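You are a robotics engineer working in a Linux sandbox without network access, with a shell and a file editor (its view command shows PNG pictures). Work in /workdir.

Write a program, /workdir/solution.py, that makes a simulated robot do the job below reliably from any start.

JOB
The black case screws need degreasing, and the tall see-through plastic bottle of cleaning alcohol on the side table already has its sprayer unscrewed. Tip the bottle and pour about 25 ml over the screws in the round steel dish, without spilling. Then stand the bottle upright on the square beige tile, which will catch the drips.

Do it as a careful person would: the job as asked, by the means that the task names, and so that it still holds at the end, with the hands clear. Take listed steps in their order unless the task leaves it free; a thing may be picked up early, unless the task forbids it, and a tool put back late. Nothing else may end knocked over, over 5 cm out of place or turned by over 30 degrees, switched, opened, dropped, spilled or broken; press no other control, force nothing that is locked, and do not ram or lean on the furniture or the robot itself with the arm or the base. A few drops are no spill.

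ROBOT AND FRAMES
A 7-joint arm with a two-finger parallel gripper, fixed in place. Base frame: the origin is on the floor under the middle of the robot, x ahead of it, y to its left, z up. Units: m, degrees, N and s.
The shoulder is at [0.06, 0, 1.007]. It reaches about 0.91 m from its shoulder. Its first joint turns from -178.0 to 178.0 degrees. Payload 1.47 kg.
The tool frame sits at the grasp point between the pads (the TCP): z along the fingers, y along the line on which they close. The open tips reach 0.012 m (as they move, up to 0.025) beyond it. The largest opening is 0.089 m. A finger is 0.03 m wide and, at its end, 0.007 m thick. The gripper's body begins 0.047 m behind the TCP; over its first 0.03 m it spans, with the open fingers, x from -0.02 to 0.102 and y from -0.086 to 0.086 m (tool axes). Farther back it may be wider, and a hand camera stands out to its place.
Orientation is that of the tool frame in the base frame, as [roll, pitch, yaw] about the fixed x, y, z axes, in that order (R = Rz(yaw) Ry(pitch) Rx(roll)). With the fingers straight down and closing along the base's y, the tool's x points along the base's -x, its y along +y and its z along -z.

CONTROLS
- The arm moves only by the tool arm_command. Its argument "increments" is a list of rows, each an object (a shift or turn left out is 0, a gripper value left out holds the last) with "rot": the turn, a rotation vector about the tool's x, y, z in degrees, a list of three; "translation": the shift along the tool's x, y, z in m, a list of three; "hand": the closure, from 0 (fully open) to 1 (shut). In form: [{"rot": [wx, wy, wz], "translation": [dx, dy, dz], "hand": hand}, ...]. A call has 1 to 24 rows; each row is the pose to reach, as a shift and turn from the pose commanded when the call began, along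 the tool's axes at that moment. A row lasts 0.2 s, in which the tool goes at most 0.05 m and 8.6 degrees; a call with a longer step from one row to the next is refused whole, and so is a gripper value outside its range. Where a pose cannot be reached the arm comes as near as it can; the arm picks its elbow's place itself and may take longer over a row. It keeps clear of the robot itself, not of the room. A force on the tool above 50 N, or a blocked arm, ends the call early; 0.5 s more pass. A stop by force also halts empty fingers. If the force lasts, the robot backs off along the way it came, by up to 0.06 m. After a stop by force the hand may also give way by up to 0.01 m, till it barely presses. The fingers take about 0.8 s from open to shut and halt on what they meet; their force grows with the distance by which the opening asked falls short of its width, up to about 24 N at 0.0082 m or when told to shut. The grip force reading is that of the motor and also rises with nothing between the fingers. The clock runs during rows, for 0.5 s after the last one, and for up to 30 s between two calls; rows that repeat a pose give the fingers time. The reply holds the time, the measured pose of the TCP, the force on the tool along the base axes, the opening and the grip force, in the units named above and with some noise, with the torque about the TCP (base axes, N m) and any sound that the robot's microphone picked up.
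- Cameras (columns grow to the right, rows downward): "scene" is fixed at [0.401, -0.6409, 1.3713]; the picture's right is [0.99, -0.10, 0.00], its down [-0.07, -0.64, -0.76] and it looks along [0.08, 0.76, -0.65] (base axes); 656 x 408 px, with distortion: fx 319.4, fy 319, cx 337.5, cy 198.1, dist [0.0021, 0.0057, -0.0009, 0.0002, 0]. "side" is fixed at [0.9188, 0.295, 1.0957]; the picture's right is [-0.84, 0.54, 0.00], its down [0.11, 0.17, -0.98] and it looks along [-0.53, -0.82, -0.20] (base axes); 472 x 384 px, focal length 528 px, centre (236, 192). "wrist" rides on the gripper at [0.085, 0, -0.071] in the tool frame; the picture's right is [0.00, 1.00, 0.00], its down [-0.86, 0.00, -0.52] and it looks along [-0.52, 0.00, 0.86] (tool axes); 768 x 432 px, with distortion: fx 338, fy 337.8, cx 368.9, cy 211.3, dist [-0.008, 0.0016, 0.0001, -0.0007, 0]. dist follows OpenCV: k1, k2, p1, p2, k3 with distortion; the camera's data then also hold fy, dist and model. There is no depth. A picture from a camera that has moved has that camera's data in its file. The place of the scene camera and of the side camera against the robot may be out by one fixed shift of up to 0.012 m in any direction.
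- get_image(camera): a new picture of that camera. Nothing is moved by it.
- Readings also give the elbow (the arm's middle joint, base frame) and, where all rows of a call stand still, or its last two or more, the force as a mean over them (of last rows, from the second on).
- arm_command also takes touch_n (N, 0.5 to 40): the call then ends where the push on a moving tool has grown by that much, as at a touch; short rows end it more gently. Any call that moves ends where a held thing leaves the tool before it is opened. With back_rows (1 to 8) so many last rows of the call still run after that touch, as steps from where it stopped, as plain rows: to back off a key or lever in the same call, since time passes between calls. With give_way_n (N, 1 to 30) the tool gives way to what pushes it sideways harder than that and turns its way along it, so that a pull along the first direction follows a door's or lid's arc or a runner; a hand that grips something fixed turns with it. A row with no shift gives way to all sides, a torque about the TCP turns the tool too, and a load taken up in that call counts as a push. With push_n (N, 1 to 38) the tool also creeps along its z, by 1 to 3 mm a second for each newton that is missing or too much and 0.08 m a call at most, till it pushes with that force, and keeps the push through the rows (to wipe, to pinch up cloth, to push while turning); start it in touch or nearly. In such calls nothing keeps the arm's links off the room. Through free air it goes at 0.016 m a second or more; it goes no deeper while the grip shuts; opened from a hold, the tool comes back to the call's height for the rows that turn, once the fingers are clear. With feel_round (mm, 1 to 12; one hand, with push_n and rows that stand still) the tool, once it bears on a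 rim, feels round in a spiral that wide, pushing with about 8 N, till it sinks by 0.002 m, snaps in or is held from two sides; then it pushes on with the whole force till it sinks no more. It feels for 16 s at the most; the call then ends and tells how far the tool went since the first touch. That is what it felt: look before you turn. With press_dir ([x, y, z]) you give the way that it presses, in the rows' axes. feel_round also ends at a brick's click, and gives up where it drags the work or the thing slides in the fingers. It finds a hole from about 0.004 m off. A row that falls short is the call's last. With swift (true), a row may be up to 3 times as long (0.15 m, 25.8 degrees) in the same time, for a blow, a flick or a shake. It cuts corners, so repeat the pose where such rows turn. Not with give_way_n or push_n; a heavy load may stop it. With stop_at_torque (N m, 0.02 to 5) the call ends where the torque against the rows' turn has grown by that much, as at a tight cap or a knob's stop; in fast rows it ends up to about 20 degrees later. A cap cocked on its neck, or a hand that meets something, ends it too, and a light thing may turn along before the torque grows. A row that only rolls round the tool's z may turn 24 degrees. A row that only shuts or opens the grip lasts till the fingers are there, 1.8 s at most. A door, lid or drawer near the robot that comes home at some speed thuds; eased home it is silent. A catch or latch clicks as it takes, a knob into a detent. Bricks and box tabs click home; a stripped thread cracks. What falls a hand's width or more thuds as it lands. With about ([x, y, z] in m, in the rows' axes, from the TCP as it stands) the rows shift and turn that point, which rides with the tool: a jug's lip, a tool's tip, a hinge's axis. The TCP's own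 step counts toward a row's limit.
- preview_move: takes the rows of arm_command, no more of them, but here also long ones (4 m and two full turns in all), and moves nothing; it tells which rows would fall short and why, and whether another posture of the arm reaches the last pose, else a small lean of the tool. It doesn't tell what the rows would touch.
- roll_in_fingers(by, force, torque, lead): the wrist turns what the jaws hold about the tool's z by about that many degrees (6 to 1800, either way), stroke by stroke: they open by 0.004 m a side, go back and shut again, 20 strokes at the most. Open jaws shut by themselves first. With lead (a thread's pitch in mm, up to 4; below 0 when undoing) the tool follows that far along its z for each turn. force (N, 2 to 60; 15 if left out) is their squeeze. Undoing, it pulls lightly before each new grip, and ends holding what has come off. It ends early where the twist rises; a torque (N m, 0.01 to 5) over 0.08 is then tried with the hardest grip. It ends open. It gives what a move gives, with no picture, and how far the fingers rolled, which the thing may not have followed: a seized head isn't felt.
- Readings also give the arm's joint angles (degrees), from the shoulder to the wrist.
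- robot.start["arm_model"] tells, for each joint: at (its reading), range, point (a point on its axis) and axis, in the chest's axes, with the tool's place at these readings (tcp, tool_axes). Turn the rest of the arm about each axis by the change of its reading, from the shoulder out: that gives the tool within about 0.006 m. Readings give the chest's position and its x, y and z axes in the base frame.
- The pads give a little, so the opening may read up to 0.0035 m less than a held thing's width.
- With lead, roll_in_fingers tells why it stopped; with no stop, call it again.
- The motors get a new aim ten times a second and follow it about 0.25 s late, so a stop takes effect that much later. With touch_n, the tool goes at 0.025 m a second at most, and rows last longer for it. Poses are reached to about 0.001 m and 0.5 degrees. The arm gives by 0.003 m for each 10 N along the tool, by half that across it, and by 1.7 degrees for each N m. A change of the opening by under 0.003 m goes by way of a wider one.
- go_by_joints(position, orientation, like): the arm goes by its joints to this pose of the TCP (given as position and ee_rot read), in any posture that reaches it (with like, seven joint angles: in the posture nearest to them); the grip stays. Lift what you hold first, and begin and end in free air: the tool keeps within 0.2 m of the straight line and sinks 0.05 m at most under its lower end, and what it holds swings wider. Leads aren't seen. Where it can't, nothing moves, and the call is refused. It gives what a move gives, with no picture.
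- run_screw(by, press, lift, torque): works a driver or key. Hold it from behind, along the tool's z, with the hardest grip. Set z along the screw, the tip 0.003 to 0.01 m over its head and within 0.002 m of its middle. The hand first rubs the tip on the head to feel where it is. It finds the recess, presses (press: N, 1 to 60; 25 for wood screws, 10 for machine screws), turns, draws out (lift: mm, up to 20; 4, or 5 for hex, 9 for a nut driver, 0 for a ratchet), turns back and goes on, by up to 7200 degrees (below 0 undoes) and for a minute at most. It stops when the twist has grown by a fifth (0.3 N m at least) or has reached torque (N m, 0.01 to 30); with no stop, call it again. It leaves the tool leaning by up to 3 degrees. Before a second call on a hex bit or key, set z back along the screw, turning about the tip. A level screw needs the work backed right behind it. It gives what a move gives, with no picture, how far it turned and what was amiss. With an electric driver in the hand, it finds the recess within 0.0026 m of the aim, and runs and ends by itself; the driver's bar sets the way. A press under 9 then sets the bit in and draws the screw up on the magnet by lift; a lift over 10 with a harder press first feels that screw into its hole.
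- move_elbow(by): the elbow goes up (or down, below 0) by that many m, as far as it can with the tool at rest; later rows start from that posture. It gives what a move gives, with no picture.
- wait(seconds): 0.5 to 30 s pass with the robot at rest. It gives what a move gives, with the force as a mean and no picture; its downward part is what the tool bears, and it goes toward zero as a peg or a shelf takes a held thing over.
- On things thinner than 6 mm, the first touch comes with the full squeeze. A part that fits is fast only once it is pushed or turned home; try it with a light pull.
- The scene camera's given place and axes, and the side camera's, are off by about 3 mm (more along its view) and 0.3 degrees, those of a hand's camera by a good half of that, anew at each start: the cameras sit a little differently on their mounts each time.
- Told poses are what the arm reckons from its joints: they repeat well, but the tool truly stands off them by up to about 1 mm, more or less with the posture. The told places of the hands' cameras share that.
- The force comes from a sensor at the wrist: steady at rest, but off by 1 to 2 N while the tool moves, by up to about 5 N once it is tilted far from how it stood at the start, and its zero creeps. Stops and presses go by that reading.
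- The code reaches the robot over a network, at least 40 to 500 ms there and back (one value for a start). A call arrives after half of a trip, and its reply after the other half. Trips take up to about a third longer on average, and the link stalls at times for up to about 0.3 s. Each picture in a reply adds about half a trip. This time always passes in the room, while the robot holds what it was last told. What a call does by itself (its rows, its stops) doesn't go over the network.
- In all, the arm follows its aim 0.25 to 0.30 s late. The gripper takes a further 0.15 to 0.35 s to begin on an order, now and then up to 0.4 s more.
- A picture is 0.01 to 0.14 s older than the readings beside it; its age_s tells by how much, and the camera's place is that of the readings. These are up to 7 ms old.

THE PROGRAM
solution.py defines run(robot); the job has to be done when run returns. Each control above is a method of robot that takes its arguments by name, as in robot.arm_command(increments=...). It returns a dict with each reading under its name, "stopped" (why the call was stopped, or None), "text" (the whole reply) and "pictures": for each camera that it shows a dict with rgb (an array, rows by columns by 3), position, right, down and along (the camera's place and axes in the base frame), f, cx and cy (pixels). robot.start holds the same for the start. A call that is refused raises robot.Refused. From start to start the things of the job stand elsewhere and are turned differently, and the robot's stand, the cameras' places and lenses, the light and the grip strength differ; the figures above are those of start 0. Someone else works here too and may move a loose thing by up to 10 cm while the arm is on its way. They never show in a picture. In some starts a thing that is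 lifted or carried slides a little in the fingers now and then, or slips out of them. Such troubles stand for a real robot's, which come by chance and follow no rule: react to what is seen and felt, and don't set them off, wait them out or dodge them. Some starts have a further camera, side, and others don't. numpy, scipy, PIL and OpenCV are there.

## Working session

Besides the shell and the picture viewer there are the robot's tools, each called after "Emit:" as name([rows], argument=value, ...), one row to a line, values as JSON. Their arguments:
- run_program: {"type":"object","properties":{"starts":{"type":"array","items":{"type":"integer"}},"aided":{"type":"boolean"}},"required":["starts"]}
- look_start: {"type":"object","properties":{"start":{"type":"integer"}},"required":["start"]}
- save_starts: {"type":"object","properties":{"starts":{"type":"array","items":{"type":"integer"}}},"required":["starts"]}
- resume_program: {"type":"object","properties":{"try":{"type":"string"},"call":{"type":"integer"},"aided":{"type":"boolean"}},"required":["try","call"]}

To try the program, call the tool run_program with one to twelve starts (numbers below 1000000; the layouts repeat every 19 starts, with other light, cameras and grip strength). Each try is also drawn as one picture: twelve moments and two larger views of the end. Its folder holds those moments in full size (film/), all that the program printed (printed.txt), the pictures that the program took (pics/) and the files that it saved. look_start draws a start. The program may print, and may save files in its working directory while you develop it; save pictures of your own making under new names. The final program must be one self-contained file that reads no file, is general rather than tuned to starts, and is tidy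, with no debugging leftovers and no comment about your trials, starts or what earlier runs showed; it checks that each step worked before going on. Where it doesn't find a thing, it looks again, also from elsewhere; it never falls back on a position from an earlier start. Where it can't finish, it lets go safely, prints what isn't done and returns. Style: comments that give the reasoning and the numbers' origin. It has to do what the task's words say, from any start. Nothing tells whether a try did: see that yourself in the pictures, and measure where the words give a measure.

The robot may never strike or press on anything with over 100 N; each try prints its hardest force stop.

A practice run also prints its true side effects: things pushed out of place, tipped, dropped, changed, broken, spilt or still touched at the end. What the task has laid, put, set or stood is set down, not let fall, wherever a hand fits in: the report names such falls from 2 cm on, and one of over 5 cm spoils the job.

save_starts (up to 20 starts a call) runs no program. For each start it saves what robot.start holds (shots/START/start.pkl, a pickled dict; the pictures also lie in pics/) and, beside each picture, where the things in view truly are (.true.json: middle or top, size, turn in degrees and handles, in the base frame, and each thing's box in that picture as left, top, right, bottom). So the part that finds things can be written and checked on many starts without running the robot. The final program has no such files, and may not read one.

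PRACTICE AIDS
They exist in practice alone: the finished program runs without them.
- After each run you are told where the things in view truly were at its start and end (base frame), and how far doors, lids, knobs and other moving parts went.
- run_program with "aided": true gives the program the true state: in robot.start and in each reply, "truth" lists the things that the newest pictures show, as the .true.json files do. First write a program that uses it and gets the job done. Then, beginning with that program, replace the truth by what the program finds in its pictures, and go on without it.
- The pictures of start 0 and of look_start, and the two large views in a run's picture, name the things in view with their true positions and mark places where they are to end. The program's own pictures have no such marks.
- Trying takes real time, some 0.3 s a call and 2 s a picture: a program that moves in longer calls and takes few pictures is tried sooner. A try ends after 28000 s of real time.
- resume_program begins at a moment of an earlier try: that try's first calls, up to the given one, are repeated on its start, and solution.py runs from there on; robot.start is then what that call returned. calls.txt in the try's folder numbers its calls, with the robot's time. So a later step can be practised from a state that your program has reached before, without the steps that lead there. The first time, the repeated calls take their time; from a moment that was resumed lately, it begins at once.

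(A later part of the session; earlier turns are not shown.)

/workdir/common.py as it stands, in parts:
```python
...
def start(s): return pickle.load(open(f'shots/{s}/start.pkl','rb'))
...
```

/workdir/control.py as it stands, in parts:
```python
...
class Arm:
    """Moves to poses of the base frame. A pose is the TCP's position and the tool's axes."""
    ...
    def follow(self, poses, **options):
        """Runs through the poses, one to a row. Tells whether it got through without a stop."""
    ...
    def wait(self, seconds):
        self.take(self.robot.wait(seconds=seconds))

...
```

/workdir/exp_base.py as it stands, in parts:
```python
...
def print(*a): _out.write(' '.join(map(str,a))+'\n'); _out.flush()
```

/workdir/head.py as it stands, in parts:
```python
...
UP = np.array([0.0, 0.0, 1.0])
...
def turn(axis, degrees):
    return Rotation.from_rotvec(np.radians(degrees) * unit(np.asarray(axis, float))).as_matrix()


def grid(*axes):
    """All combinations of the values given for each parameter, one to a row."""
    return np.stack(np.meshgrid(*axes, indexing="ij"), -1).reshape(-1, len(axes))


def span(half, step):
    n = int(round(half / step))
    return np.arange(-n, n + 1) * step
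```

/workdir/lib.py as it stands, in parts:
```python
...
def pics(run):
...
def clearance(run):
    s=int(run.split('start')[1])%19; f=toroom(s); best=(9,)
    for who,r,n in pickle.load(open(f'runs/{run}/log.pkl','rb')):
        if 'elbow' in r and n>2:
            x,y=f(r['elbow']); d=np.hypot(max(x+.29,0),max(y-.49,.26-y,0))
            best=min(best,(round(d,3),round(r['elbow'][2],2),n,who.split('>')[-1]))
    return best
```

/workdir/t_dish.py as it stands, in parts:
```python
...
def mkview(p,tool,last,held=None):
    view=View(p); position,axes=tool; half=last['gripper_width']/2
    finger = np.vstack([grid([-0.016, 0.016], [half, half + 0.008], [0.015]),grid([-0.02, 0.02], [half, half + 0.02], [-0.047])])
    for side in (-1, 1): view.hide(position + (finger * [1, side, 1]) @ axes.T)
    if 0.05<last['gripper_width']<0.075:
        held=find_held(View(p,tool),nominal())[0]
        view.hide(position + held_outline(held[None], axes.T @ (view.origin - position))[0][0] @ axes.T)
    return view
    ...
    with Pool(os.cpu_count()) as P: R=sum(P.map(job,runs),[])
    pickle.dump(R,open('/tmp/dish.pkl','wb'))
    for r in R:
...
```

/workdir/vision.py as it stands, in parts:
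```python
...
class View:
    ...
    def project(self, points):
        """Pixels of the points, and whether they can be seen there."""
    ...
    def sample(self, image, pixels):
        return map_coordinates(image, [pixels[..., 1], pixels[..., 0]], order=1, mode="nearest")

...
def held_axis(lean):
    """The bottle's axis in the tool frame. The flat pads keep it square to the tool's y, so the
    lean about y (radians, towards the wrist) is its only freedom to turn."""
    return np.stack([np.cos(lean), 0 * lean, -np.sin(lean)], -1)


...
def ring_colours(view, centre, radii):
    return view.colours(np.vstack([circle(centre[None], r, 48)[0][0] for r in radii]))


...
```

View /tmp/m.png

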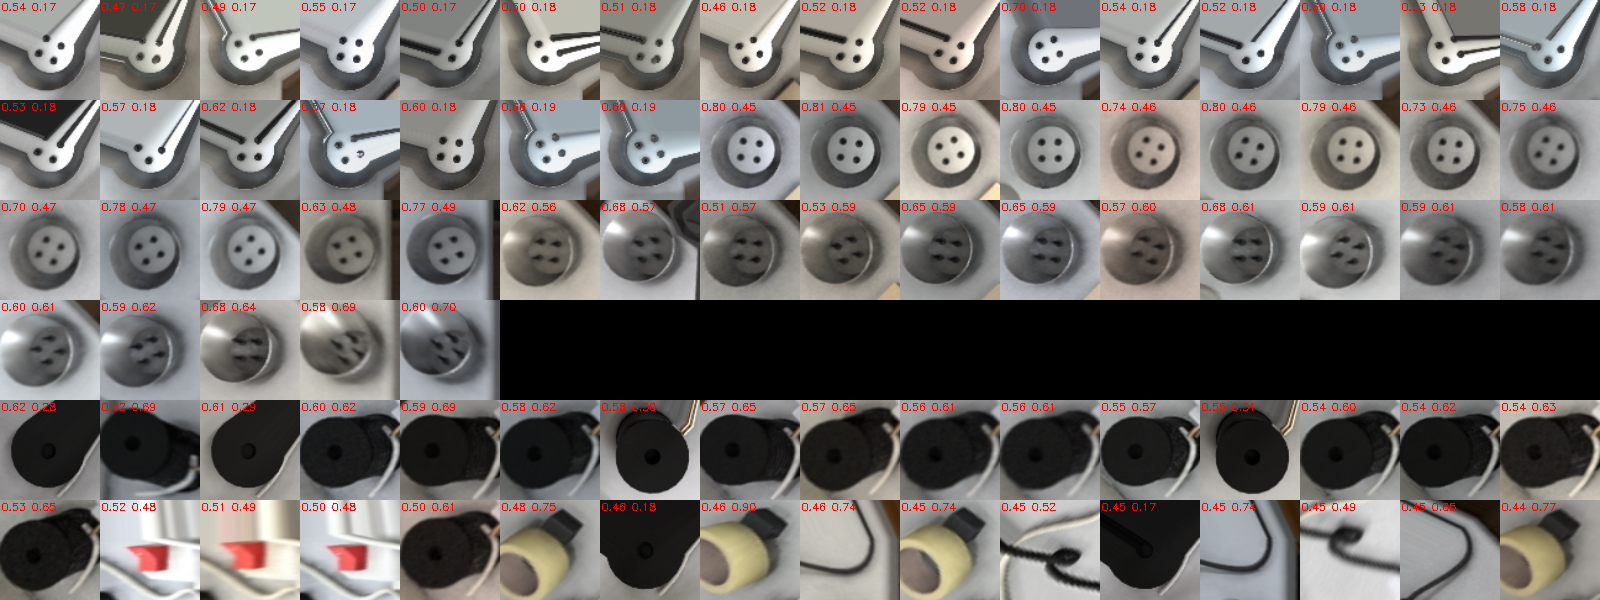

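```bash
cd /workdir && cat > t_dish3.py <<'EOF'
from t_dish import *
R=pickle.load(open('/tmp/dish.pkl','rb'))
def feats(view,pose):
    side=span(0.025,0.001); offsets=grid(side,side,[0.007])
    pixels,seen=view.project(pose+offsets); seen&=np.linalg.norm(offsets[:,:2],axis=1)<0.024
    if seen.sum()<300: return None
    light=view.sample(view.log[...,1],pixels)
    med=np.median(light[seen])
    out=[]
    for th in(.2,.3,.4):
        dark=(seen&(light<med-th)).reshape(len(side),-1).astype(np.uint8)
        a=cv2.connectedComponentsWithStats(dark)[2][1:,cv2.CC_STAT_AREA]
        out.append(sorted(a.tolist())[::-1][:6])
    around=ring_colours(view,pose,[0.06,0.07])
    return seen.sum(),round(med-np.percentile(around[:,1],70),2) if len(around) else None,round(med-np.percentile(view.log[...,1],70),2),out
by={}
for r in R: by.setdefault(r['run'],{}).setdefault(r['i'],[]).append(r)
def job2(run):
    o=[]
    for i,(who,p,tool,K,last) in enumerate(pics(run)):
        if i in by[run]:
            view=mkview(p,tool,last)
            for r in by[run][i]: o.append((r['err'],r['fit'],r['dist'],r['pose'][2],feats(view,r['pose'])))
    return o
with Pool(2) as P: O=sum(P.map(job2,list(by)),[])
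pickle.dump(O,open('/tmp/dish2.pkl','wb'))
for o in sorted(O,key=lambda o:o[2]):
    if o[0]<0.009 and o[1]>0.45: print('T %.2f %.2f'%o[1:3],o[4])
EOF
python3 t_dish3.py
```

```text
T 0.54 0.17 (np.int64(1466), np.float32(0.11), np.float32(-0.05), [[97, 77, 71, 63, 1, 1], [81, 71, 65, 59], [75, 67, 61, 59]])
T 0.47 0.17 (np.int64(1392), np.float32(0.26), np.float32(0.01), [[152, 86, 61, 58], [81, 79, 57, 54], [75, 73, 56, 54]])
T 0.49 0.17 (np.int64(1509), np.float32(0.28), np.float32(0.08), [[135, 70, 69, 62], [82, 62, 61, 60], [68, 60, 58, 56]])
T 0.55 0.17 (np.int64(1592), np.float32(0.32), np.float32(0.06), [[100, 82, 67, 64, 5, 4], [83, 74, 65, 63], [78, 70, 65, 63]])
T 0.50 0.17 (np.int64(1174), np.float32(0.05), np.float32(-0.16), [[78, 67, 33], [74, 64, 24], [71, 64, 22]])
T 0.50 0.18 (np.int64(1331), np.float32(0.33), np.float32(0.12), [[144, 72, 52, 38], [82, 65, 50, 34], [76, 61, 48, 32]])
T 0.51 0.18 (np.int64(1463), np.float32(0.05), np.float32(-0.15), [[98, 83, 64, 63, 1], [79, 77, 61, 54], [70, 68, 59, 49]])
T 0.46 0.18 (np.int64(1622), np.float32(0.2), np.float32(0.0), [[76, 72, 61, 60, 1, 1], [69, 66, 59, 56], [63, 62, 56, 53]])
T 0.52 0.18 (np.int64(1432), np.float32(0.12), np.float32(-0.08), [[131, 76, 68, 42], [90, 71, 66, 38], [85, 67, 65, 34]])
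T 0.52 0.18 (np.int64(1446), np.float32(0.07), np.float32(-0.13), [[117, 75, 66, 64], [93, 70, 62, 56], [83, 66, 60, 53]])
T 0.70 0.18 (np.int64(1625), np.float32(0.23), np.float32(0.0), [[80, 74, 62, 60, 38, 4], [69, 65, 59, 59], [66, 59, 57, 56]])
T 0.54 0.18 (np.int64(1516), np.float32(0.22), np.float32(-0.02), [[96, 88, 65, 61], [78, 75, 63, 61], [73, 72, 59, 59]])
T 0.52 0.18 (np.int64(1238), np.float32(0.15), np.float32(-0.09), [[81, 70, 63, 1], [74, 62, 58, 1], [69, 61, 54, 1]])
T 0.60 0.18 (np.int64(1540), np.float32(0.12), np.float32(-0.1), [[94, 91, 61, 59, 8, 1], [71, 71, 58, 57], [68, 63, 56, 54]])
T 0.53 0.18 (np.int64(1383), np.float32(0.17), np.float32(-0.02), [[107, 70, 62, 61, 1], [87, 65, 60, 57], [73, 65, 59, 56]])
T 0.58 0.18 (np.int64(1356), np.float32(0.13), np.float32(-0.11), [[110, 80, 65, 3, 1], [94, 70, 62, 3, 1], [82, 66, 60, 2, 1]])
T 0.53 0.18 (np.int64(1357), np.float32(0.12), np.float32(-0.12), [[116, 75, 57, 36], [90, 68, 54, 30], [80, 65, 54, 30]])
T 0.57 0.18 (np.int64(1206), np.float32(0.22), np.float32(-0.02), [[105, 77, 62], [82, 72, 61], [78, 67, 60]])
T 0.62 0.18 (np.int64(1483), np.float32(0.07), np.float32(-0.2), [[88, 72, 70, 47], [83, 69, 62, 47], [76, 68, 58, 47]])
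T 0.57 0.18 (np.int64(1504), np.float32(0.29), np.float32(0.02), [[110, 71, 59, 50, 13, 3], [78, 66, 52, 44], [71, 63, 51, 39]])
T 0.60 0.18 (np.int64(1648), np.float32(0.19), np.float32(-0.06), [[92, 89, 70, 65], [84, 77, 65, 64], [75, 72, 62, 61]])
T 0.66 0.19 (np.int64(1662), np.float32(0.18), np.float32(-0.06), [[109, 95, 69, 67], [80, 78, 67, 66], [75, 74, 66, 62]])
T 0.60 0.19 (np.int64(1687), np.float32(0.04), np.float32(-0.18), [[101, 94, 68, 67], [83, 79, 67, 65], [75, 69, 62, 61]])
T 0.80 0.45 (np.int64(1789), np.float32(-0.03), np.float32(-0.09), [[80, 74, 67, 65], [69, 67, 63, 60], [64, 62, 57, 54]])
T 0.81 0.45 (np.int64(1789), np.float32(-0.03), np.float32(-0.09), [[82, 76, 67, 67], [71, 68, 65, 63], [63, 63, 59, 58]])
T 0.79 0.45 (np.int64(1789), np.float32(-0.01), np.float32(-0.07), [[79, 74, 63, 62], [65, 65, 58, 54], [59, 54, 51, 49]])
T 0.80 0.45 (np.int64(1789), np.float32(-0.2), np.float32(-0.23), [[81, 76, 70, 68], [71, 70, 64, 61], [62, 62, 61, 57]])
T 0.74 0.46 (np.int64(1789), np.float32(-0.21), np.float32(-0.21), [[73, 72, 67, 61], [63, 61, 57, 51], [51, 50, 50, 43]])
T 0.80 0.46 (np.int64(1789), np.float32(-0.28), np.float32(-0.27), [[80, 76, 72, 69], [72, 68, 66, 64], [66, 59, 57, 55]])
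T 0.79 0.46 (np.int64(1789), np.float32(-0.17), np.float32(-0.14), [[85, 78, 71, 60], [68, 66, 60, 54], [59, 56, 54, 51]])
T 0.73 0.46 (np.int64(1789), np.float32(-0.18), np.float32(-0.16), [[83, 79, 73, 67], [71, 68, 63, 59], [60, 59, 55, 54]])
T 0.75 0.46 (np.int64(1789), np.float32(-0.31), np.float32(-0.31), [[86, 74, 70, 58], [64, 59, 56, 51], [53, 48, 47, 40]])
T 0.70 0.47 (np.int64(1789), np.float32(-0.31), np.float32(-0.31), [[85, 75, 74, 63], [66, 58, 58, 49], [48, 47, 46, 40]])
T 0.78 0.47 (np.int64(1789), np.float32(-0.29), np.float32(-0.29), [[88, 84, 72, 69], [67, 67, 60, 57], [60, 57, 50, 47]])
T 0.79 0.47 (np.int64(1789), np.float32(-0.24), np.float32(-0.22), [[86, 81, 72, 63], [68, 63, 58, 54], [58, 54, 50, 48]])
T 0.63 0.48 (np.int64(1789), np.float32(-0.34), np.float32(-0.29), [[89, 75, 73, 63], [72, 58, 55, 52], [54, 46, 46, 39]])
T 0.77 0.49 (np.int64(1789), np.float32(-0.34), np.float32(-0.27), [[86, 80, 72, 70], [71, 65, 63, 59], [57, 57, 52, 52]])
T 0.62 0.56 (np.int64(1789), np.float32(-0.61), np.float32(-0.61), [[94, 92, 85, 85], [72, 72, 70, 67], [60, 59, 55, 52]])
T 0.68 0.57 (np.int64(1505), np.float32(-0.77), np.float32(-0.83), [[83, 82, 77, 75], [71, 69, 68, 62], [54, 53, 50, 49]])
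T 0.51 0.57 (np.int64(1789), np.float32(-0.61), np.float32(-0.63), [[101, 98, 89, 86], [83, 76, 73, 68], [64, 64, 60, 56]])
T 0.53 0.59 (np.int64(1789), np.float32(-0.71), np.float32(-0.78), [[94, 89, 88, 87], [76, 74, 71, 71], [63, 58, 54, 54]])
T 0.65 0.59 (np.int64(1789), np.float32(-0.7), np.float32(-0.78), [[100, 95, 94, 88], [84, 81, 80, 74], [68, 65, 65, 61]])
T 0.65 0.59 (np.int64(1789), np.float32(-0.72), np.float32(-0.81), [[94, 93, 90, 87], [78, 76, 72, 69], [63, 61, 58, 58]])
T 0.57 0.60 (np.int64(1789), np.float32(-0.75), np.float32(-0.78), [[88, 88, 84, 81], [70, 66, 64, 60], [54, 54, 43, 42]])
T 0.68 0.61 (np.int64(1789), np.float32(-0.78), np.float32(-0.93), [[104, 92, 89, 84], [83, 82, 74, 74], [71, 61, 60, 55]])
T 0.59 0.61 (np.int64(1789), np.float32(-0.66), np.float32(-0.67), [[100, 96, 95, 95], [82, 82, 79, 76], [67, 64, 61, 60]])
T 0.59 0.61 (np.int64(1789), np.float32(-0.78), np.float32(-0.83), [[95, 86, 80, 68], [64, 62, 57, 45], [46, 43, 37, 27]])
T 0.58 0.61 (np.int64(1789), np.float32(-0.78), np.float32(-0.83), [[82, 79, 79, 72], [62, 59, 58, 54], [43, 40, 39, 36]])
T 0.60 0.61 (np.int64(1789), np.float32(-0.71), np.float32(-0.69), [[103, 102, 93, 82], [80, 74, 71, 63], [58, 54, 52, 47]])
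T 0.59 0.62 (np.int64(1789), np.float32(-0.69), np.float32(-0.69), [[110, 94, 93, 92], [75, 75, 74, 71], [60, 58, 56, 54]])
T 0.68 0.64 (np.int64(1789), np.float32(-0.88), np.float32(-0.93), [[106, 85, 77, 71], [73, 68, 56, 50, 2], [56, 55, 36, 29]])
T 0.58 0.69 (np.int64(1789), np.float32(-0.71), np.float32(-0.44), [[106, 89, 86, 79], [79, 67, 66, 59], [57, 52, 49, 44]])
T 0.60 0.70 (np.int64(1789), np.float32(-0.77), np.float32(-0.49), [[107, 99, 92, 85], [86, 77, 75, 70], [72, 65, 57, 57]])
```

```bash
cd /workdir && cat > /tmp/a.py <<'EOF'
import pickle
O=pickle.load(open('/tmp/dish2.pkl','rb'))
n=0
for o in sorted(O,key=lambda o:-o[1]):
    if o[0]>0.03 and o[4]:
        n+=1
        k=sum(20<=a<=130 for a in o[4][3][1])
        if k>=2: print('F %.2f %.2f'%o[1:3],o[4][0],o[4][1],o[4][3][1])
print(n)
EOF
python3 /tmp/a.py
```

```text
F 0.40 0.43 1789 0.8 [103, 77]
F 0.40 0.77 1673 -1.29 [72, 25, 7]
F 0.40 0.31 1789 0.24 [26, 22, 2]
F 0.40 0.52 1789 -0.3 [426, 43, 22, 3]
F 0.38 0.43 1421 -0.45 [57, 25, 11]
F 0.38 0.46 1789 0.01 [83, 51]
F 0.35 0.43 1597 0.81 [78, 49]
F 0.35 0.32 1697 0.26 [23, 21]
F 0.35 0.43 1781 0.84 [97, 53, 5]
F 0.34 0.31 1789 0.19 [27, 26, 4, 2]
F 0.33 0.58 1789 -1.43 [39, 22, 18, 6, 3, 1]
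F 0.32 0.28 1659 -1.33 [34, 29, 1]
F 0.32 0.71 1789 -1.38 [101, 28, 17, 11, 7, 3]
F 0.31 0.29 1789 -1.36 [61, 52, 1]
F 0.31 0.82 1789 -0.85 [172, 56, 35]
F 0.30 0.57 1789 -0.53 [119, 45, 8, 7, 1]
F 0.30 0.56 1789 -0.56 [86, 47, 10, 5, 5]
309
```

```bash
cd /workdir && python3 brief.py 00[678] | cut -c1-900
```

```text
006_start3 d.64 d.8 t.81 b.57 b.64 b.63 L136.4 b.74 h(77,2,19.7°,0.54) GRIP h(78,3,19.6°,0.62) L138.8 d.55 T93.92 L112.9 t.82 b.7 L108.9 t.38 | j3 2 31 j4 171 j5 -97 50 j6 -73
006_start6 d.58 d.75 t.82 b.55 b.69 b.66 L139.1 b.6 h(79,0,19.9°,0.60) GRIP h(78,1,19.8°,0.68) L139.9 h(40,0,22.5°,0.39) h(36,-1,26.7°,0.68) b.68 b.66 L138.0 b.69 h(78,1,20.0°,0.61) GRIP h(78,2,20.1°,0.64) L139.2 | j3 6 15 j4 160 j5 -2 53 j6 -59
007_start1 d.57 d.79 t.77 b.53 b.65 b.65 L138.5 b.63 h(86,2,14.6°,0.51) GRIP h(86,3,14.6°,0.50) L138.5 h(30,6,14.6°,0.62) b.66 b.64 L136.9 b.63 h(87,2,14.7°,0.50) GRIP h(87,3,15.1°,0.48) L137.6 d.53 T93.52 L116.7 h(85,2,17.7°,0.34) h(82,0,19.9°,0.60) d.59 T93.92 L111.3 t.78 h(78,-1,21.4°,0.59) b.69 L111.6 t.89 | j3 4 34 j4 156 j5 1 58 j6 -61
007_start4 d.38 t.53 d.39 t.41 d.61 d.78 t.83 b.57 b.66 b.72 L137.8 b.54 h(81,2,14.4°,0.60) GRIP h(81,4,14.6°,0.63) L137.1 d.67 h(80,3,15.5°,0.54) T93.92 h(80,5,19.1°,0.39) T91.77 L121.5 h(76,4,21.8°,0.51) h(74,2,23.6°,0.53) h(72,2,26.0°,0.72) b.7 b.69 b.57 h(81,3,15.0°,0.55) GRIP h(81,4,15.1°,0.57) h(80,4,18.0°,0.46) d.58 T94.08 h(76,4,21.3°,0.71) T92.17 L111.1 h(74,3,22.1°,0.73) t.89 b.75 L108.9 t.6 | j3 -55 45 j4 128 j5 9 144 j6 -44
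007_start6 d.58 d.73 t.83 b.54 b.65 b.68 L139.1 b.68 h(90,3,16.3°,0.49) GRIP h(89,4,16.2°,0.47) L136.1 h(47,4,15.1°,0.68) b.65 b.66 L139.0 b.64 h(88,2,14.8°,0.50) GRIP h(88,2,14.9°,0.47) L138.3 d.51 T93.89 L113.5 t.8 h(82,0,18.3°,0.66) b.74 L113.6 t.87 | j3 5 33 j4 168 j5 -2 57 j6 -74
007_start7 d.68 d.8 t.88 b.63 b.69 b.65 L138.8 b.7 h(86,2,14.7°,0.57) GRIP h(85,2,14.5°,0.57) L138.5 d.56 T93.89 h(81,1,17.4°,0.64) T92.32 L111.5 t.85 h(76,-1,19.1°,0.70) b.72 L112.0 t.92 | j3 3 31 j4 175 j5 -1 57 j6 -80
008_start14 d.57 d.79 t.86 b.56 b.64 b.61 L139.3 b.52 h(87,0,14.6°,0.60) GRIP h(87,1,14.6°,0.65) L138.3 d.56 T93.97 L108.3 t.87 b.7 L112.0 t.8 | j3 9 36 j4 159 j5 0 62 j6 -74
008_start15 d.37 t.86 d.58 t.88 b.6 b.65 b.7 L137.5 b.57 h(89,3,15.3°,0.60) GRIP h(89,3,15.3°,0.68) L137.3 d- d.28 d.58 d- d.62 d.42 T94.17 L108.6 t.93 b.78 L109.1 t.78 | j3 -47 23 j4 175 j5 -2 118 j6 -87
008_start16 d.52 d.78 t.77 b.52 b.56 b.61 L137.4 b.41 h(84,4,15.2°,0.47) GRIP h(84,4,15.0°,0.53) L137.9 d.46 T93.76 L114.3 t.78 b.68 L114.2 t.69 | j3 1 28 j4 170 j5 -2 55 j6 -82
008_start17 d.59 d.79 t.84 b.55 b.58 b.61 L139.6 b.59 h(86,1,15.0°,0.57) GRIP h(87,2,14.9°,0.61) L138.3 d.57 T93.19 L116.6 d.58 T94.11 L111.8 t.88 h(80,0,19.2°,0.68) b.69 L113.4 t.94 | j3 12 40 j4 149 j5 2 62 j6 -60
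008_start18 d.39 t.87 d.59 t.89 b.61 b.62 b.65 L137.5 b.69 h(81,3,14.9°,0.53) GRIP h(81,3,14.5°,0.60) L137.8 d- d.27 d.56 d- d.61 d.48 T94.32 L109.5 t.91 b.73 L107.4 t.88 | j3 -60 3 j4 171 j5 -1 140 j6 -83
008_start19 d.59 d.79 t.9 b.58 b.67 b.7 L138.8 b.48 h(91,1,15.1°,0.58) GRIP h(91,2,15.2°,0.64) L138.0 d.49 T93.98 L110.2 t.83 b.73 L111.6 t.89 | j3 10 37 j4 156 j5 0 63 j6 -71
008_start20 d.59 d.73 t.73 b.5 b.58 b.6 L140.1 b.57 h(85,3,15.1°,0.45) GRIP h(85,4,15.1°,0.59) L137.0 d.59 T94.07 L111.7 t.77 b.63 L113.7 t.52 | j3 6 32 j4 156 j5 1 58 j6 -71
008_start21 d.57 d.76 t.8 b.5 b.59 b.56 L139.3 b.56 h(89,4,16.5°,0.40) GRIP h(88,4,15.3°,0.50) L137.3 d.52 T93.92 L110.5 t.77 b.67 L110.8 t.87 | j3 4 31 j4 168 j5 -1 57 j6 -80
008_start22 d.64 d.81 t.86 b.55 b.64 b.68 L140.3 b.67 h(85,2,15.1°,0.58) GRIP h(84,3,15.0°,0.69) L137.6 d.64 T94.10 L107.9 t.87 b.7 L110.5 t- | j3 2 30 j4 171 j5 -2 55 j6 -82
008_start23 d.38 t.47 d.36 t- d.58 d.65 t.74 b.43 b.52 b.54 b.6 L139.8 b.56 h(81,1,15.0°,0.53) GRIP h(81,2,14.8°,0.61) L138.2 h(61,2,14.4°,0.54) b.57 b.59 L139.0 b.64 h(85,2,15.3°,0.51) GRIP h(85,2,15.2°,0.60) L137.5 h(81,2,19.5°,0.49) d.52 T93.79 h(76,1,21.2°,0.57) T92.89 L117.3 d.55 T93.99 L108.3 h(71,-0,23.9°,0.61) t.85 h(69,-1,24.6°,0.65) b.66 L105.2 t.88 | j3 44 86 j4 119 j5 -170 -110 j6 3
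```

```bash
cd /workdir && cut -c1-210 runs/008_start23/notes.txt | grep -v PIC | sed -n 1,60p; grep -n "tilt" -B1 runs/008_start17/notes.txt | cut -c1-170 | head -50
```

```text
1 find_things 21 t 4.9 [0.4793, -0.0002, 1.1303] F [-0.2, -0.3, -0.2] w 0.0887 [-65 -19  53 101  15  91 166] 
2 find_things 0 t 8.4 [0.5095, 0.0001, 1.1197] F [-0.8, -0.5, -1.4] w 0.0887 [-34 -46  37 152  -7  12  37] 
   ## dish (array([ 1.0762, -0.524 ,  0.7801]), 0.38) 0.6s
   ## tile (array([ 0.9617, -0.1398,  0.7796,  0.0133]), 0.47) 0.6s
4 find_things 7 t 16.9 [0.4826, -0.154, 1.1206] F [-1.4, -1.1, -1.6] w 0.0887 [-53 -45  35 151 -10  13  40] 
   ## dish (array([ 0.8388, -0.6532,  0.7966]), 0.36) 0.5s
   ## tile (None, 0.0) 0.5s
6 find_things 7 t 25.3 [0.4046, -0.2893, 1.1202] F [-1.9, -1.8, -1.4] w 0.0887 [-72 -45  34 151 -14  13  42] 
   ## dish (array([ 0.0883, -0.6958,  0.7761]), 0.58) 0.5s
8 find_things 0 t 28.6 [0.1338, -0.4946, 1.0999] F [-1.9, -2.1, -1.2] w 0.0887 [-95 -26  13 148  -2   0   9] 
9 find_things>survey 1 t 30.4 [0.1316, -0.4949, 1.1003] F [-1.7, -2.3, -1.2] w 0.0887 [-96 -26  14 148  -2   0   9] 
   ## dish (array([ 0.0915, -0.6949,  0.7734]), 0.65) 0.4s
   ## tile (array([ 0.2719, -0.7505,  0.7798,  0.0013]), 0.74) 0.6s
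   ## bottle (array([ 0.1317, -0.8811,  0.7809]), 0.43) 1.1s
11 find_things>survey 4 t 34.4 [0.208, -0.4776, 1.1004] F [-1.7, -2.5, -1.4] w 0.0887 [-115  -34   42  146   -3    6   30] 
   ## bottle (array([ 0.1313, -0.8814,  0.7806]), 0.52) 1.2s
13 pick_up>close_in>stand_off 13 t 40.1 [0.114, -0.6927, 1.0008] F [-2.4, -2.4, -1.4] w 0.0887 [-131   30   48  101 -137   11  117] 
   ## bottle (array([ 0.1312, -0.8802,  0.7795]), 0.54) 0.6s
15 pick_up>close_in>stand_off 5 t 42.9 [0.1186, -0.7517, 0.9307] F [-2.3, -2.5, -1.7] w 0.0887 [-127   50   51   90 -155   22  120] 
   ## bottle (array([ 0.1312, -0.8794,  0.78  ]), 0.6) 0.8s
   ## level 139.8 0.0s
17 pick_up>close_in>stand_off 4 t 45.9 [0.1233, -0.7999, 0.8704] F [-2.4, -2.6, -1.5] w 0.0887 [-122   67   52   77 -170   25  123] 
   ## bottle (array([ 0.131 , -0.8788,  0.7799]), 0.56) 0.8s
19 pick_up>close_fingers 6 t 50.0 [0.1281, -0.8775, 0.8693] F [-2.5, -2.7, -1.8] w 0.0887 [-100   92   55   22 -138    4   81] 
   ## held (array([ 78.3,  -2.7, -20.1,  15. ]), array([80.8,  0.9]), 0.53) 2.3s
21 pick_up>close_fingers 2 t 55.7 [0.1281, -0.877, 0.869] F [-1.9, -3.6, 1.4] w 0.0655 [-100   92   53   22 -138    3   83] 
   ## held (array([ 78.8,   0. , -19.2,  14.8]), array([81.1,  1.5]), 0.61) 1.7s
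   ## level 138.2 0.2s
23 pour>lift_securely>carry 6 t 59.9 [0.1282, -0.8773, 0.9251] F [-2.3, -2.8, -3.5] w 0.0652 [-104   80   47   35 -132    6   86] 
   ## held (array([ 59.9,   0. , -13.6,  14.4]), array([61.4,  1.8]), 0.54) 1.8s
   ## held (array([ 59.6,   0.2, -14.1,  15.2]), array([61.2,  2. ]), 0.56) 0.6s
26 pour>lift_securely>put_back>put_down>carry 3 t 64.3 [0.1285, -0.8772, 0.902] F [-2.4, -2.4, -3.3] w 0.0652 [-103   84   47   31 -137    5   89] 
27 pour>lift_securely>put_back>put_down 10 t 67.0 [0.1288, -0.8775, 0.8894] F [-2.2, -2.8, -1.4] w 0.0652 [-102   86   48   28 -138    4   89] stopped in row 10: the force on the tool changed by as much as was 
   ## held (array([ 59.7,   0.1, -14.1,  14.7]), array([61.4,  1.5]), 0.61) 0.5s
29 pour>lift_securely>put_back>put_down 2 t 69.7 [0.1287, -0.8775, 0.8894] F [-2.5, -2.7, -1.6] w 0.0887 [-102   86   48   28 -138    4   89] 
30 pour>lift_securely>put_back>put_down>back_off 5 t 71.5 [0.1239, -0.8099, 0.8952] F [-2.2, -2.7, -1.6] w 0.0887 [-122   67   54   74 -164   22  117] 
31 pour>lift_securely>put_back>put_down>back_off 4 t 73.1 [0.1241, -0.8105, 0.9801] F [-2.0, -2.5, -1.8] w 0.0887 [-121   58   51   73 -149   17  110] 
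32 pour>lift_securely>pick_up>close_in>stand_off 7 t 75.3 [0.1148, -0.6907, 1.0008] F [-1.9, -2.4, -1.4] w 0.0887 [-135   32   52  102 -134   12  112] 
   ## bottle (array([ 0.1307, -0.881 ,  0.7797]), 0.57) 0.6s
34 pour>lift_securely>pick_up>close_in>stand_off 5 t 78.0 [0.1211, -0.7521, 0.9309] F [-2.3, -2.5, -1.6] w 0.0887 [-128   51   52   90 -152   22  117] 
   ## bottle (array([ 0.1305, -0.8801,  0.7798]), 0.59) 0.9s
   ## level 139.0 0.0s
36 pour>lift_securely>pick_up>close_in>stand_off 4 t 80.8 [0.1249, -0.7999, 0.8706] F [-2.2, -2.4, -1.7] w 0.0887 [-123   68   54   77 -168   25  120] 
   ## bottle (array([ 0.1302, -0.88  ,  0.7797]), 0.64) 0.8s
38 pour>lift_securely>pick_up>close_fingers 6 t 84.3 [0.1296, -0.8766, 0.8652] F [-2.6, -2.5, -1.3] w 0.0887 [ -99   92   51   21 -136    3   83] 
   ## held (array([ 82.4,  -0.4, -20.5,  15.3]), array([84.9,  2. ]), 0.51) 0.5s
40 pour>lift_securely>pick_up>close_fingers 2 t 87.5 [0.1296, -0.8766, 0.8651] F [-2.4, -2.1, -1.7] w 0.0648 [ -99   92   51   21 -136    3   84] 
   ## held (array([ 82.6,  -0.3, -20.3,  15.2]), array([85.,  2.]), 0.6) 0.5s
   ## level 137.5 0.2s
42 pour>lift_securely>carry 6 t 90.7 [0.1296, -0.8786, 0.9197] F [-2.6, -2.6, -3.4] w 0.0648 [-103   81   44   33 -130    5   86] 
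   ## held (array([ 82.6,  -0.8, -20.6,  15.4]), array([85.1,  2.1]), 0.56) 0.6s
44 pour>pour_once>tip 24 t 97.2 [0.1871, -0.7122, 0.8967] F [-2.2, -2.2, -2.8] w 0.0648 [-123   51   58   98 -119   41  173] 
   ## held (array([ 77.5,  -0.1, -25. ,  19.5]), array([81.4,  2.3]), 0.49) 1.6s
46 pour>pour_once>aim_at_dish>steady_at 3 t 100.5 [0.1833, -0.7115, 0.8978] F [-1.6, -1.9, -3.1] w 0.0648 [-127   52   60   98 -118   36  170] 
   ## held (array([ 77.1,  -0.4, -25.5,  19.5]), array([81.1,  1.7]), 0.5) 0.5s
   ## dish (array([ 0.0917, -0.6907,  0.7789]), 0.52) 0.3s
48 pour>pour_once>aim_at_dish 1 t 102.5 [0.1833, -0.7074, 0.8981] F [-1.9, -2.0, -3.0] w 0.0648 [-127   51   60   99 -119   36  170] 
49 pour>pour_once>tip 12 t 105.7 [0.1846, -0.7076, 0.8737] F [-1.9, -2.3, -3.3] w 0.0648 [-140   76   76  102 -138   39  175] 
   ## held (array([ 77.3,  -0.3, -25.1,  19.6]), array([81.2,  2.4]), 0.55) 0.4s
   ## tilt 87.66
38-   ## held (array([ 84.2,   0.8, -20.6,  14.7]), array([86.6,  1.4]), 0.63) 0.5s
39:   ## tilt 88.00
40:   ## tilt 88.00
41-24 pour>pour_once>tip 8 t 41.8 [0.5928, -0.348, 0.8672] F [-1.4, 0.8, -0.9] w 0.0652 [-60  40  39 126  26 -47  66] 
42:   ## tilt 92.59
43-25 pour>pour_once>tip 2 t 42.8 [0.5921, -0.3479, 0.8655] F [-1.5, 0.7, -0.5] w 0.0652 [-61  41  40 126  24 -48  67] 
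44:   ## tilt 93.65
45:   ## tilt 93.65
--
52-   ## held (array([ 83.7,   1.5, -22.3,  16. ]), array([86.6,  1.6]), 0.6) 0.6s
53:   ## tilt 93.19
--
69-   ## held (array([ 83.6,   0.5, -22.6,  15.8]), array([86.6,  1. ]), 0.57) 0.6s
70:   ## tilt 89.58
71:   ## tilt 89.58
72-41 pour>pour_once>tip 5 t 77.3 [0.5937, -0.3476, 0.8659] F [-1.0, 0.4, -0.5] w 0.0648 [-62  41  40 126  23 -47  67] 
73:   ## tilt 93.02
74-42 pour>pour_once>tip 1 t 78.1 [0.5939, -0.3476, 0.8657] F [-1.0, 0.3, -0.5] w 0.0648 [-62  41  40 126  22 -47  68] 
75:   ## tilt 93.50
76-43 pour>pour_once>tip 1 t 79.0 [0.5929, -0.3483, 0.8654] F [-1.0, 0.5, -0.5] w 0.0648 [-62  41  40 126  22 -47  68] 
77:   ## tilt 93.50
--
85-   ## held (array([ 83.7,   1.6, -22.1,  15.9]), array([86.5,  1.7]), 0.62) 0.5s
86:   ## tilt 94.11
```

```bash
cd /workdir && for d in runs/00[678]*; do echo $d $(grep -E "## tilt|pour_once 0|tip [1-9] " $d/notes.txt | awk '/## tilt/{ if($3!=l) printf "%s ", $3; l=$3; next} /pour_once 0/{printf "WAIT "; next} {printf "[%s] ", $3}'); done | cut -c1-330
```

```text
runs/006_start3 87.73 [8] 92.96 [1] 93.35 [1] 93.92 WAIT
runs/006_start6 [2]
runs/007_start1 87.58 [8] 93.15 [1] 93.61 [1] 93.52 [1] WAIT 89.28 [6] 93.15 [1] 93.50 [1] [1] WAIT 93.92
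runs/007_start4 87.76 [8] 92.83 [2] 93.92 WAIT [1] 91.77 [1] 88.88 [6] 92.99 [1] 93.46 [1] 94.08 WAIT 92.17
runs/007_start6 87.79 [8] 93.28 [1] 93.18 [1] 93.98 WAIT 93.89
runs/007_start7 87.89 [8] 92.84 [1] 93.26 [1] 93.89 WAIT 92.32
runs/008_start14 87.85 [8] 93.03 [1] 93.44 [1] [1] WAIT 93.97
runs/008_start15 87.53 [8] 92.92 [1] 93.40 [1] 94.17 WAIT
runs/008_start16 87.60 [8] 93.05 [1] 93.76 WAIT
runs/008_start17 88.00 [8] 92.59 [2] 93.65 WAIT 93.19 89.58 [5] 93.02 [1] 93.50 [1] [1] WAIT 94.11
runs/008_start18 87.56 [8] 93.24 [1] [1] 93.96 WAIT 94.32
runs/008_start19 87.61 87.42 [8] 92.91 [1] 93.44 [1] 93.85 WAIT 93.98
runs/008_start20 87.55 [8] 93.07 [1] 93.56 [1] 94.07 WAIT
runs/008_start21 87.62 [8] 93.05 [1] 93.49 [1] 93.92 WAIT
runs/008_start22 87.68 [8] 92.96 [1] 93.69 [1] [1] WAIT 94.10
runs/008_start23 87.66 [8] 92.84 [2] 93.41 [1] 93.79 WAIT 92.89 89.07 [6] 93.14 [1] 93.61 [1] [1] WAIT 93.99
```

```bash
cd /workdir && grep -n "" runs/008_start21/calls.txt | sed -n 15,32p | cut -c1-160; grep "pour_once" runs/008_start21/notes.txt | cut -c1-150; cat head.py control.py > /dev/null; cat > exp4.py <<'EOF'
def run(robot):
    arm = Arm(robot); arm.closure = 1.0
    ax = held_axis(np.radians(15.))
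    def tilt(axes):
        a = axes @ ax
        return np.degrees(np.arctan2(np.linalg.norm(a[:2]), a[2]))
    p0, R0 = arm.aim
    k = np.cross(UP, R0 @ ax)
    def pose(d, dz=0): return p0 + dz * UP, turn(k, d) @ R0
    t0 = tilt(R0)
    def test(name, rowsfor, steps):
        arm.follow([pose(-5), pose(-7), pose(-7)]); errs = []
        for i, d in enumerate(steps):
            arm.follow(rowsfor(i, d)); errs.append(tilt(arm.pose()[1]) - t0 - d)
        arm.wait(2); errs.append(tilt(arm.pose()[1]) - t0 - d)
        print(name, np.round(errs, 2).tolist())
    steps = np.r_[-4, -4 + np.cumsum([.2] * 6 + [.3] * 4 + [.5] * 3)]
    test('plain', lambda i, d: [pose(d)], steps)
    test('shift', lambda i, d: [pose(d, 0.003 * (i % 2))], steps)
    test('down', lambda i, d: [pose(d, 0.04 - 0.003 * i)], steps)
    test('back', lambda i, d: [pose(d - 1.5), pose(d)], steps)
    test('big', lambda i, d: [pose(d)], -6 + np.cumsum([1.1] * 6))
EOF
cat head.py vision.py control.py exp4.py > solution.py
```

```text
15:15 26.2 s arm_command
16:16 26.5 s get_image
17:17 29.2 s arm_command
18:18 29.4 s get_image
19:19 35.6 s arm_command
20:20 35.8 s get_image
21:21 37.7 s arm_command
22:22 40.9 s arm_command
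23:23 41.1 s get_image
24:24 44.1 s arm_command
25:25 45.1 s arm_command
26:26 46.1 s arm_command
27:27 53.3 s wait
28:28 56.6 s arm_command
29:29 56.9 s get_image
30:30 63.1 s arm_command
31:31 63.3 s get_image
32:32 65.6 s wait
19 pour>pour_once>tip 24 t 35.6 [0.5451, -0.3205, 0.8935] F [-0.1, -0.6, -2.8] w 0.0652 [-36  25  21 130  56 -43  43] 
20 pour>pour_once>aim_at_dish>steady_at>watch_grip PIC [('spray ', [0.547, -0.326, 0.891], 70), ('screw ', [0.467, -0.38, 0.793], 0), ('cerami', [0.58
21 pour>pour_once>aim_at_dish 1 t 37.7 [0.5456, -0.3245, 0.8942] F [-0.1, -0.7, -2.8] w 0.0652 [-36  25  21 130  56 -42  42] 
22 pour>pour_once>tip 12 t 40.9 [0.5475, -0.3225, 0.8711] F [-0.1, -0.8, -2.8] w 0.0652 [-52  30  29 137  27 -48  73] 
23 pour>pour_once>steady_at>watch_grip PIC [('spray ', [0.55, -0.327, 0.868], 88), ('screw ', [0.467, -0.38, 0.793], 0), ('cerami', [0.58, -0.269, 0.7
24 pour>pour_once>tip 8 t 44.1 [0.5463, -0.3241, 0.863] F [-0.2, -1.2, -2.6] w 0.0652 [-56  33  31 138  20 -51  80] 
25 pour>pour_once>tip 1 t 45.1 [0.5462, -0.3243, 0.8627] F [-0.4, -1.0, -2.8] w 0.0652 [-56  33  31 138  19 -51  80] 
26 pour>pour_once>tip 1 t 46.1 [0.5464, -0.324, 0.8633] F [0.0, -1.0, -2.8] w 0.0652 [-57  33  31 138  18 -52  81] 
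27 pour>pour_once 0 t 53.3 [0.5463, -0.3242, 0.8632] F [0.0, -1.1, -2.5] w 0.0652 [-57  33  31 138  18 -52  81] 
28 pour>pour_once>tip 13 t 56.6 [0.5457, -0.324, 0.8941] F [0.2, -0.8, -2.8] w 0.0652 [-34  25  19 129  57 -42  42] 
29 pour>pour_once>watch_grip PIC [('spray ', [0.548, -0.329, 0.891], 70), ('screw ', [0.467, -0.38, 0.793], 0), ('cerami', [0.58, -0.269, 0.784], 0)]
30 pour>pour_once>tip 24 t 63.1 [0.5678, -0.4562, 0.917] F [-0.2, -1.3, -2.8] w 0.0652 [-46  40   5 119   0 -54  -4] 
```

Emit:
resume_program(try="008_start21", call=22, aided=true)

```text
start 21: the program ran to its end; ended at 124 s after 72 calls; force stops 0; side effects: spray bottle tipped; spray bottle is still touched; picture: runs/009_start21/film.png
truly, at the start (base frame, m): spray bottle middle [0.573, -0.46, 0.865], turned 135.0 degrees; screw dish middle [0.467, -0.38, 0.793], turned 19.0 degrees; ceramic tile middle [0.58, -0.269, 0.784], turned 135.0 degrees; back cover screw middle [0.462, -0.367, 0.79], turned 19.0 degrees; back cover screw middle [0.48, -0.376, 0.79], turned 19.0 degrees; back cover screw middle [0.453, -0.385, 0.79], turned 19.0 degrees
truly, at the end (base frame, m): spray bottle middle [0.55, -0.328, 0.868], turned 121.0 degrees; screw dish middle [0.467, -0.38, 0.793], turned 19.0 degrees; ceramic tile middle [0.58, -0.269, 0.784], turned 135.0 degrees; back cover screw middle [0.48, -0.376, 0.79], turned 19.0 degrees; black plug middle [0.409, -0.481, 0.801], turned -45.0 degrees; travel adaptor middle [0.444, -0.516, 0.807], turned -45.0 degrees; power strip switch middle [0.653, -0.559, 0.826], turned to -12.0 degrees (shut -12.0, open 12.0); wire reel middle [0.483, -0.574, 0.806], turned 145.0 degrees; black mains lead middle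 [0.326, -0.451, 0.787]; television plug middle [0.608, -0.598, 0.838], turned 131.0 degrees; appliance connector middle [0.329, -0.52, 0.785], turned 135.0 degrees; power strip middle [0.578, -0.624, 0.801], turned 131.0 degrees; thermocouple probe middle [0.822, -0.386, 0.799], turned 148.0 degrees; repair ticket middle [0.902, -0.375, 0.788], its own corners [[1.077, -0.425, 0.788], [0.89, -0.194, 0.788], [0.727, -0.326, 0.786], [0.914, -0.557, 0.781]], 100% lying open; needle-nose pliers middle [0.895, -0.273, 0.793], turned 175.0 degrees; test point sheet middle [0.902, -0.41, 0.788], its own corners [[1.065, -0.492, 0.786], [0.925, -0.23, 0.788], [0.74, -0.328, 0.788], [0.879, -0.59, 0.78]], 100% lying open
truly, parts that move: power strip switch turns from -12 (shut) to 12 (open) degrees: -12 at the start, -12 to -12 on the way, -12 at the end
plain [-0.03, -0.23, 0.11, -0.09, -0.29, -0.06, -0.26, -0.12, 0.01, -0.29, -0.05, -0.11, -0.18, -0.25, -0.25]
shift [0.1, -0.2, 0.13, -0.17, 0.07, -0.13, -0.33, -0.2, 0.14, -0.18, -0.03, -0.09, -0.16, -0.14, -0.14]
down [-0.06, -0.33, 0.09, -0.11, 0.12, -0.08, 0.15, -0.15, -0.09, 0.12, -0.18, -0.14, -0.2, -0.27, -0.27]
back [-0.12, -0.16, -0.26, 0.07, -0.15, -0.01, 0.0, -0.2, -0.09, -0.06, 0.05, -0.04, -0.08, -0.17, -0.17]
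big [-0.0, -0.06, -0.09, -0.08, -0.11, 0.08, -0.01]
```

```bash
cd /workdir && python3 - <<'EOF'
from lib import *
for r in ('007_start4','008_start23','008_start18','008_start17'): print(r,clearance(r))
for run in('007_start4',):
  for who,r,n in pickle.load(open(f'runs/{run}/log.pkl','rb'))[:60]:
    if 'elbow' in r: print(n,who.split('>')[-2:],np.round(r['joint angles']).astype(int),r['elbow'])
m=start(0)['arm_model']; print([j['range'] for j in m['joints']] if 'joints' in m else m)
EOF
```

```text
007_start4 (np.float64(0.198), 1.07, 16, 'stand_off')
008_start23 (np.float64(0.158), 1.06, 87, 'put_down')
008_start18 (np.float64(0.292), 1.2, 17, 'carry')
008_start17 (np.float64(0.226), 1.15, 11, 'stand_off')
1 ['find_things'] [-79 -25  57 101  21  93 157] [0.0841, 0.1068, 1.2838]
2 ['find_things'] [-78 -26  59 100  22  94 160] [0.082, 0.113, 1.282]
3 ['find_things'] [-34 -46  36 152  -6  13  37] [-0.072, 0.1279, 1.241]
5 ['find_things'] [-53 -45  35 152 -10  12  39] [-0.0228, 0.1609, 1.2441]
7 ['find_things'] [-72 -44  34 151 -14  13  42] [0.033, 0.1751, 1.247]
9 ['find_things'] [-95 -26  13 148  -1   0   8] [0.0781, 0.0809, 1.293]
10 ['find_things', 'survey'] [-96 -26  14 148  -1   0   8] [0.08, 0.0801, 1.293]
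12 ['close_in', 'stand_off'] [-116   31   45  113   37  -31  -50] [0.0121, -0.181, 1.2391]
14 ['close_in', 'stand_off'] [-113   53   45   99   22  -40  -49] [-0.0061, -0.2511, 1.153]
16 ['close_in', 'stand_off'] [-107   71   42   80    9  -41  -46] [0.009, -0.287, 1.0659]
18 ['pick_up', 'close_fingers'] [-89  87  30  36  20 -19 -48] [0.091, -0.295, 0.9791]
20 ['pick_up', 'close_fingers'] [-89  87  30  36  20 -19 -48] [0.091, -0.295, 0.9791]
22 ['lift_securely', 'carry'] [-90  76  27  47  26 -20 -49] [0.082, -0.2961, 1.033]
24 ['pour_once', 'tip'] [-37  51 -42  92  98  -3  20] [0.24, -0.1801, 1.161]
26 ['pour_once', 'tip'] [-32  55 -54  94 137  16   1] [0.256, -0.1731, 1.15]
28 ['pour_once', 'tip'] [-32  56 -55  96 144  20  -1] [0.2571, -0.1738, 1.1469]
29 ['pour_once', 'tip'] [-32  55 -55  97 144  21   0] [0.2551, -0.1739, 1.1491]
30 ['pour', 'pour_once'] [-32  55 -55  97 144  21   0] [0.2551, -0.1739, 1.1491]
31 ['pour_once', 'tip'] [-37  50 -42  92 101  -4  16] [0.2401, -0.178, 1.1631]
33 ['pour_once', 'tip'] [-78  72  -4  40  77  -4 -68] [0.1181, -0.289, 1.049]
34 ['pour_once', 'tip'] [-78  74  -3  38  77  -6 -72] [0.118, -0.2902, 1.039]
36 ['pour', 'measure_poured'] [-78  74  -3  38  77  -6 -72] [0.118, -0.2902, 1.039]
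37 ['lift_securely', 'carry'] [-78  75  -2  36  78  -6 -74] [0.118, -0.291, 1.0322]
39 ['lift_securely', 'carry'] [-78  75  -2  36  78  -6 -74] [0.1179, -0.291, 1.031]
41 ['pour_once', 'tip'] [-42  46 -35  91 108  -3   4] [0.2171, -0.1849, 1.1801]
43 ['pour_once', 'tip'] [-78  70  -8  46  60  -2 -48] [0.1158, -0.287, 1.061]
44 ['pour_once', 'tip'] [-78  71  -5  44  59  -4 -53] [0.115, -0.2888, 1.0531]
45 ['lift_securely', 'carry'] [-78  72  -4  44  59  -5 -53] [0.115, -0.289, 1.0503]
47 ['pour_once', 'tip'] [-49  42 -29  90 114  -2  -9] [0.1931, -0.1911, 1.1928]
49 ['pour_once', 'tip'] [-80  69  -4  47  44  -4 -39] [0.108, -0.2888, 1.061]
50 ['lift_securely', 'carry'] [-80  70  -3  47  44  -4 -39] [0.108, -0.289, 1.058]
53 ['put_down', 'carry'] [-80  75  -6  44  43  -3 -36] [0.109, -0.2919, 1.0341]
54 ['put_back', 'put_down'] [-80  77  -5  42  42  -3 -36] [0.108, -0.293, 1.024]
56 ['put_back', 'put_down'] [-80  77  -5  42  42  -3 -36] [0.108, -0.293, 1.024]
57 ['put_down', 'back_off'] [-97  60  27  77  34 -24 -52] [0.0521, -0.278, 1.1141]
58 ['put_down', 'back_off'] [-85  46   8  78  48 -11 -49] [0.0892, -0.245, 1.173]
59 ['close_in', 'stand_off'] [-115   29   42  114   35  -30  -45] [0.018, -0.1749, 1.244]
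{'at': [-61.18, -15.23, 0.03, 103.75, -0.01, 91.4, 118.82], 'range': [[-175.0, 175.0], [-116.0, 118.0], [-175.0, 175.0], [-3.0, 181.0], [-175.0, 175.0], [-95.0, 178.0], [-175.0, 175.0]], 'point': [[0.06, 0.0, 0.0], [0.06, 0.0, 0.0], [0.0229, 0.0674, 0.2827], [0.0473, 0.0231, 0.2965], [0.2116, -0.2751, 0.3828], [0.2116, -0.2751, 0.3828], [0.2483, -0.3418, 0.2859]], 'axis': [[0.0, 0.0, 1.0], [0.8762, 0.482, 0.0], [-0.1266, 0.2302, 0.9649], [0.8759, 0.4824, -0.0001], [0.4823, -0.8756, 0.0258], [0.8759, 0.4824, -0.0003], [0.0004, -0.0013, -1.0]], 'slides': [False, False, False, False, False, False, False], 'tcp': [0.2483, -0.342, 0.1361], 'tool_axes': [[-1.0, -0.0004, -0.0004], [-0.0004, 1.0, -0.0013], [0.0004, -0.0013, -1.0]]}
```

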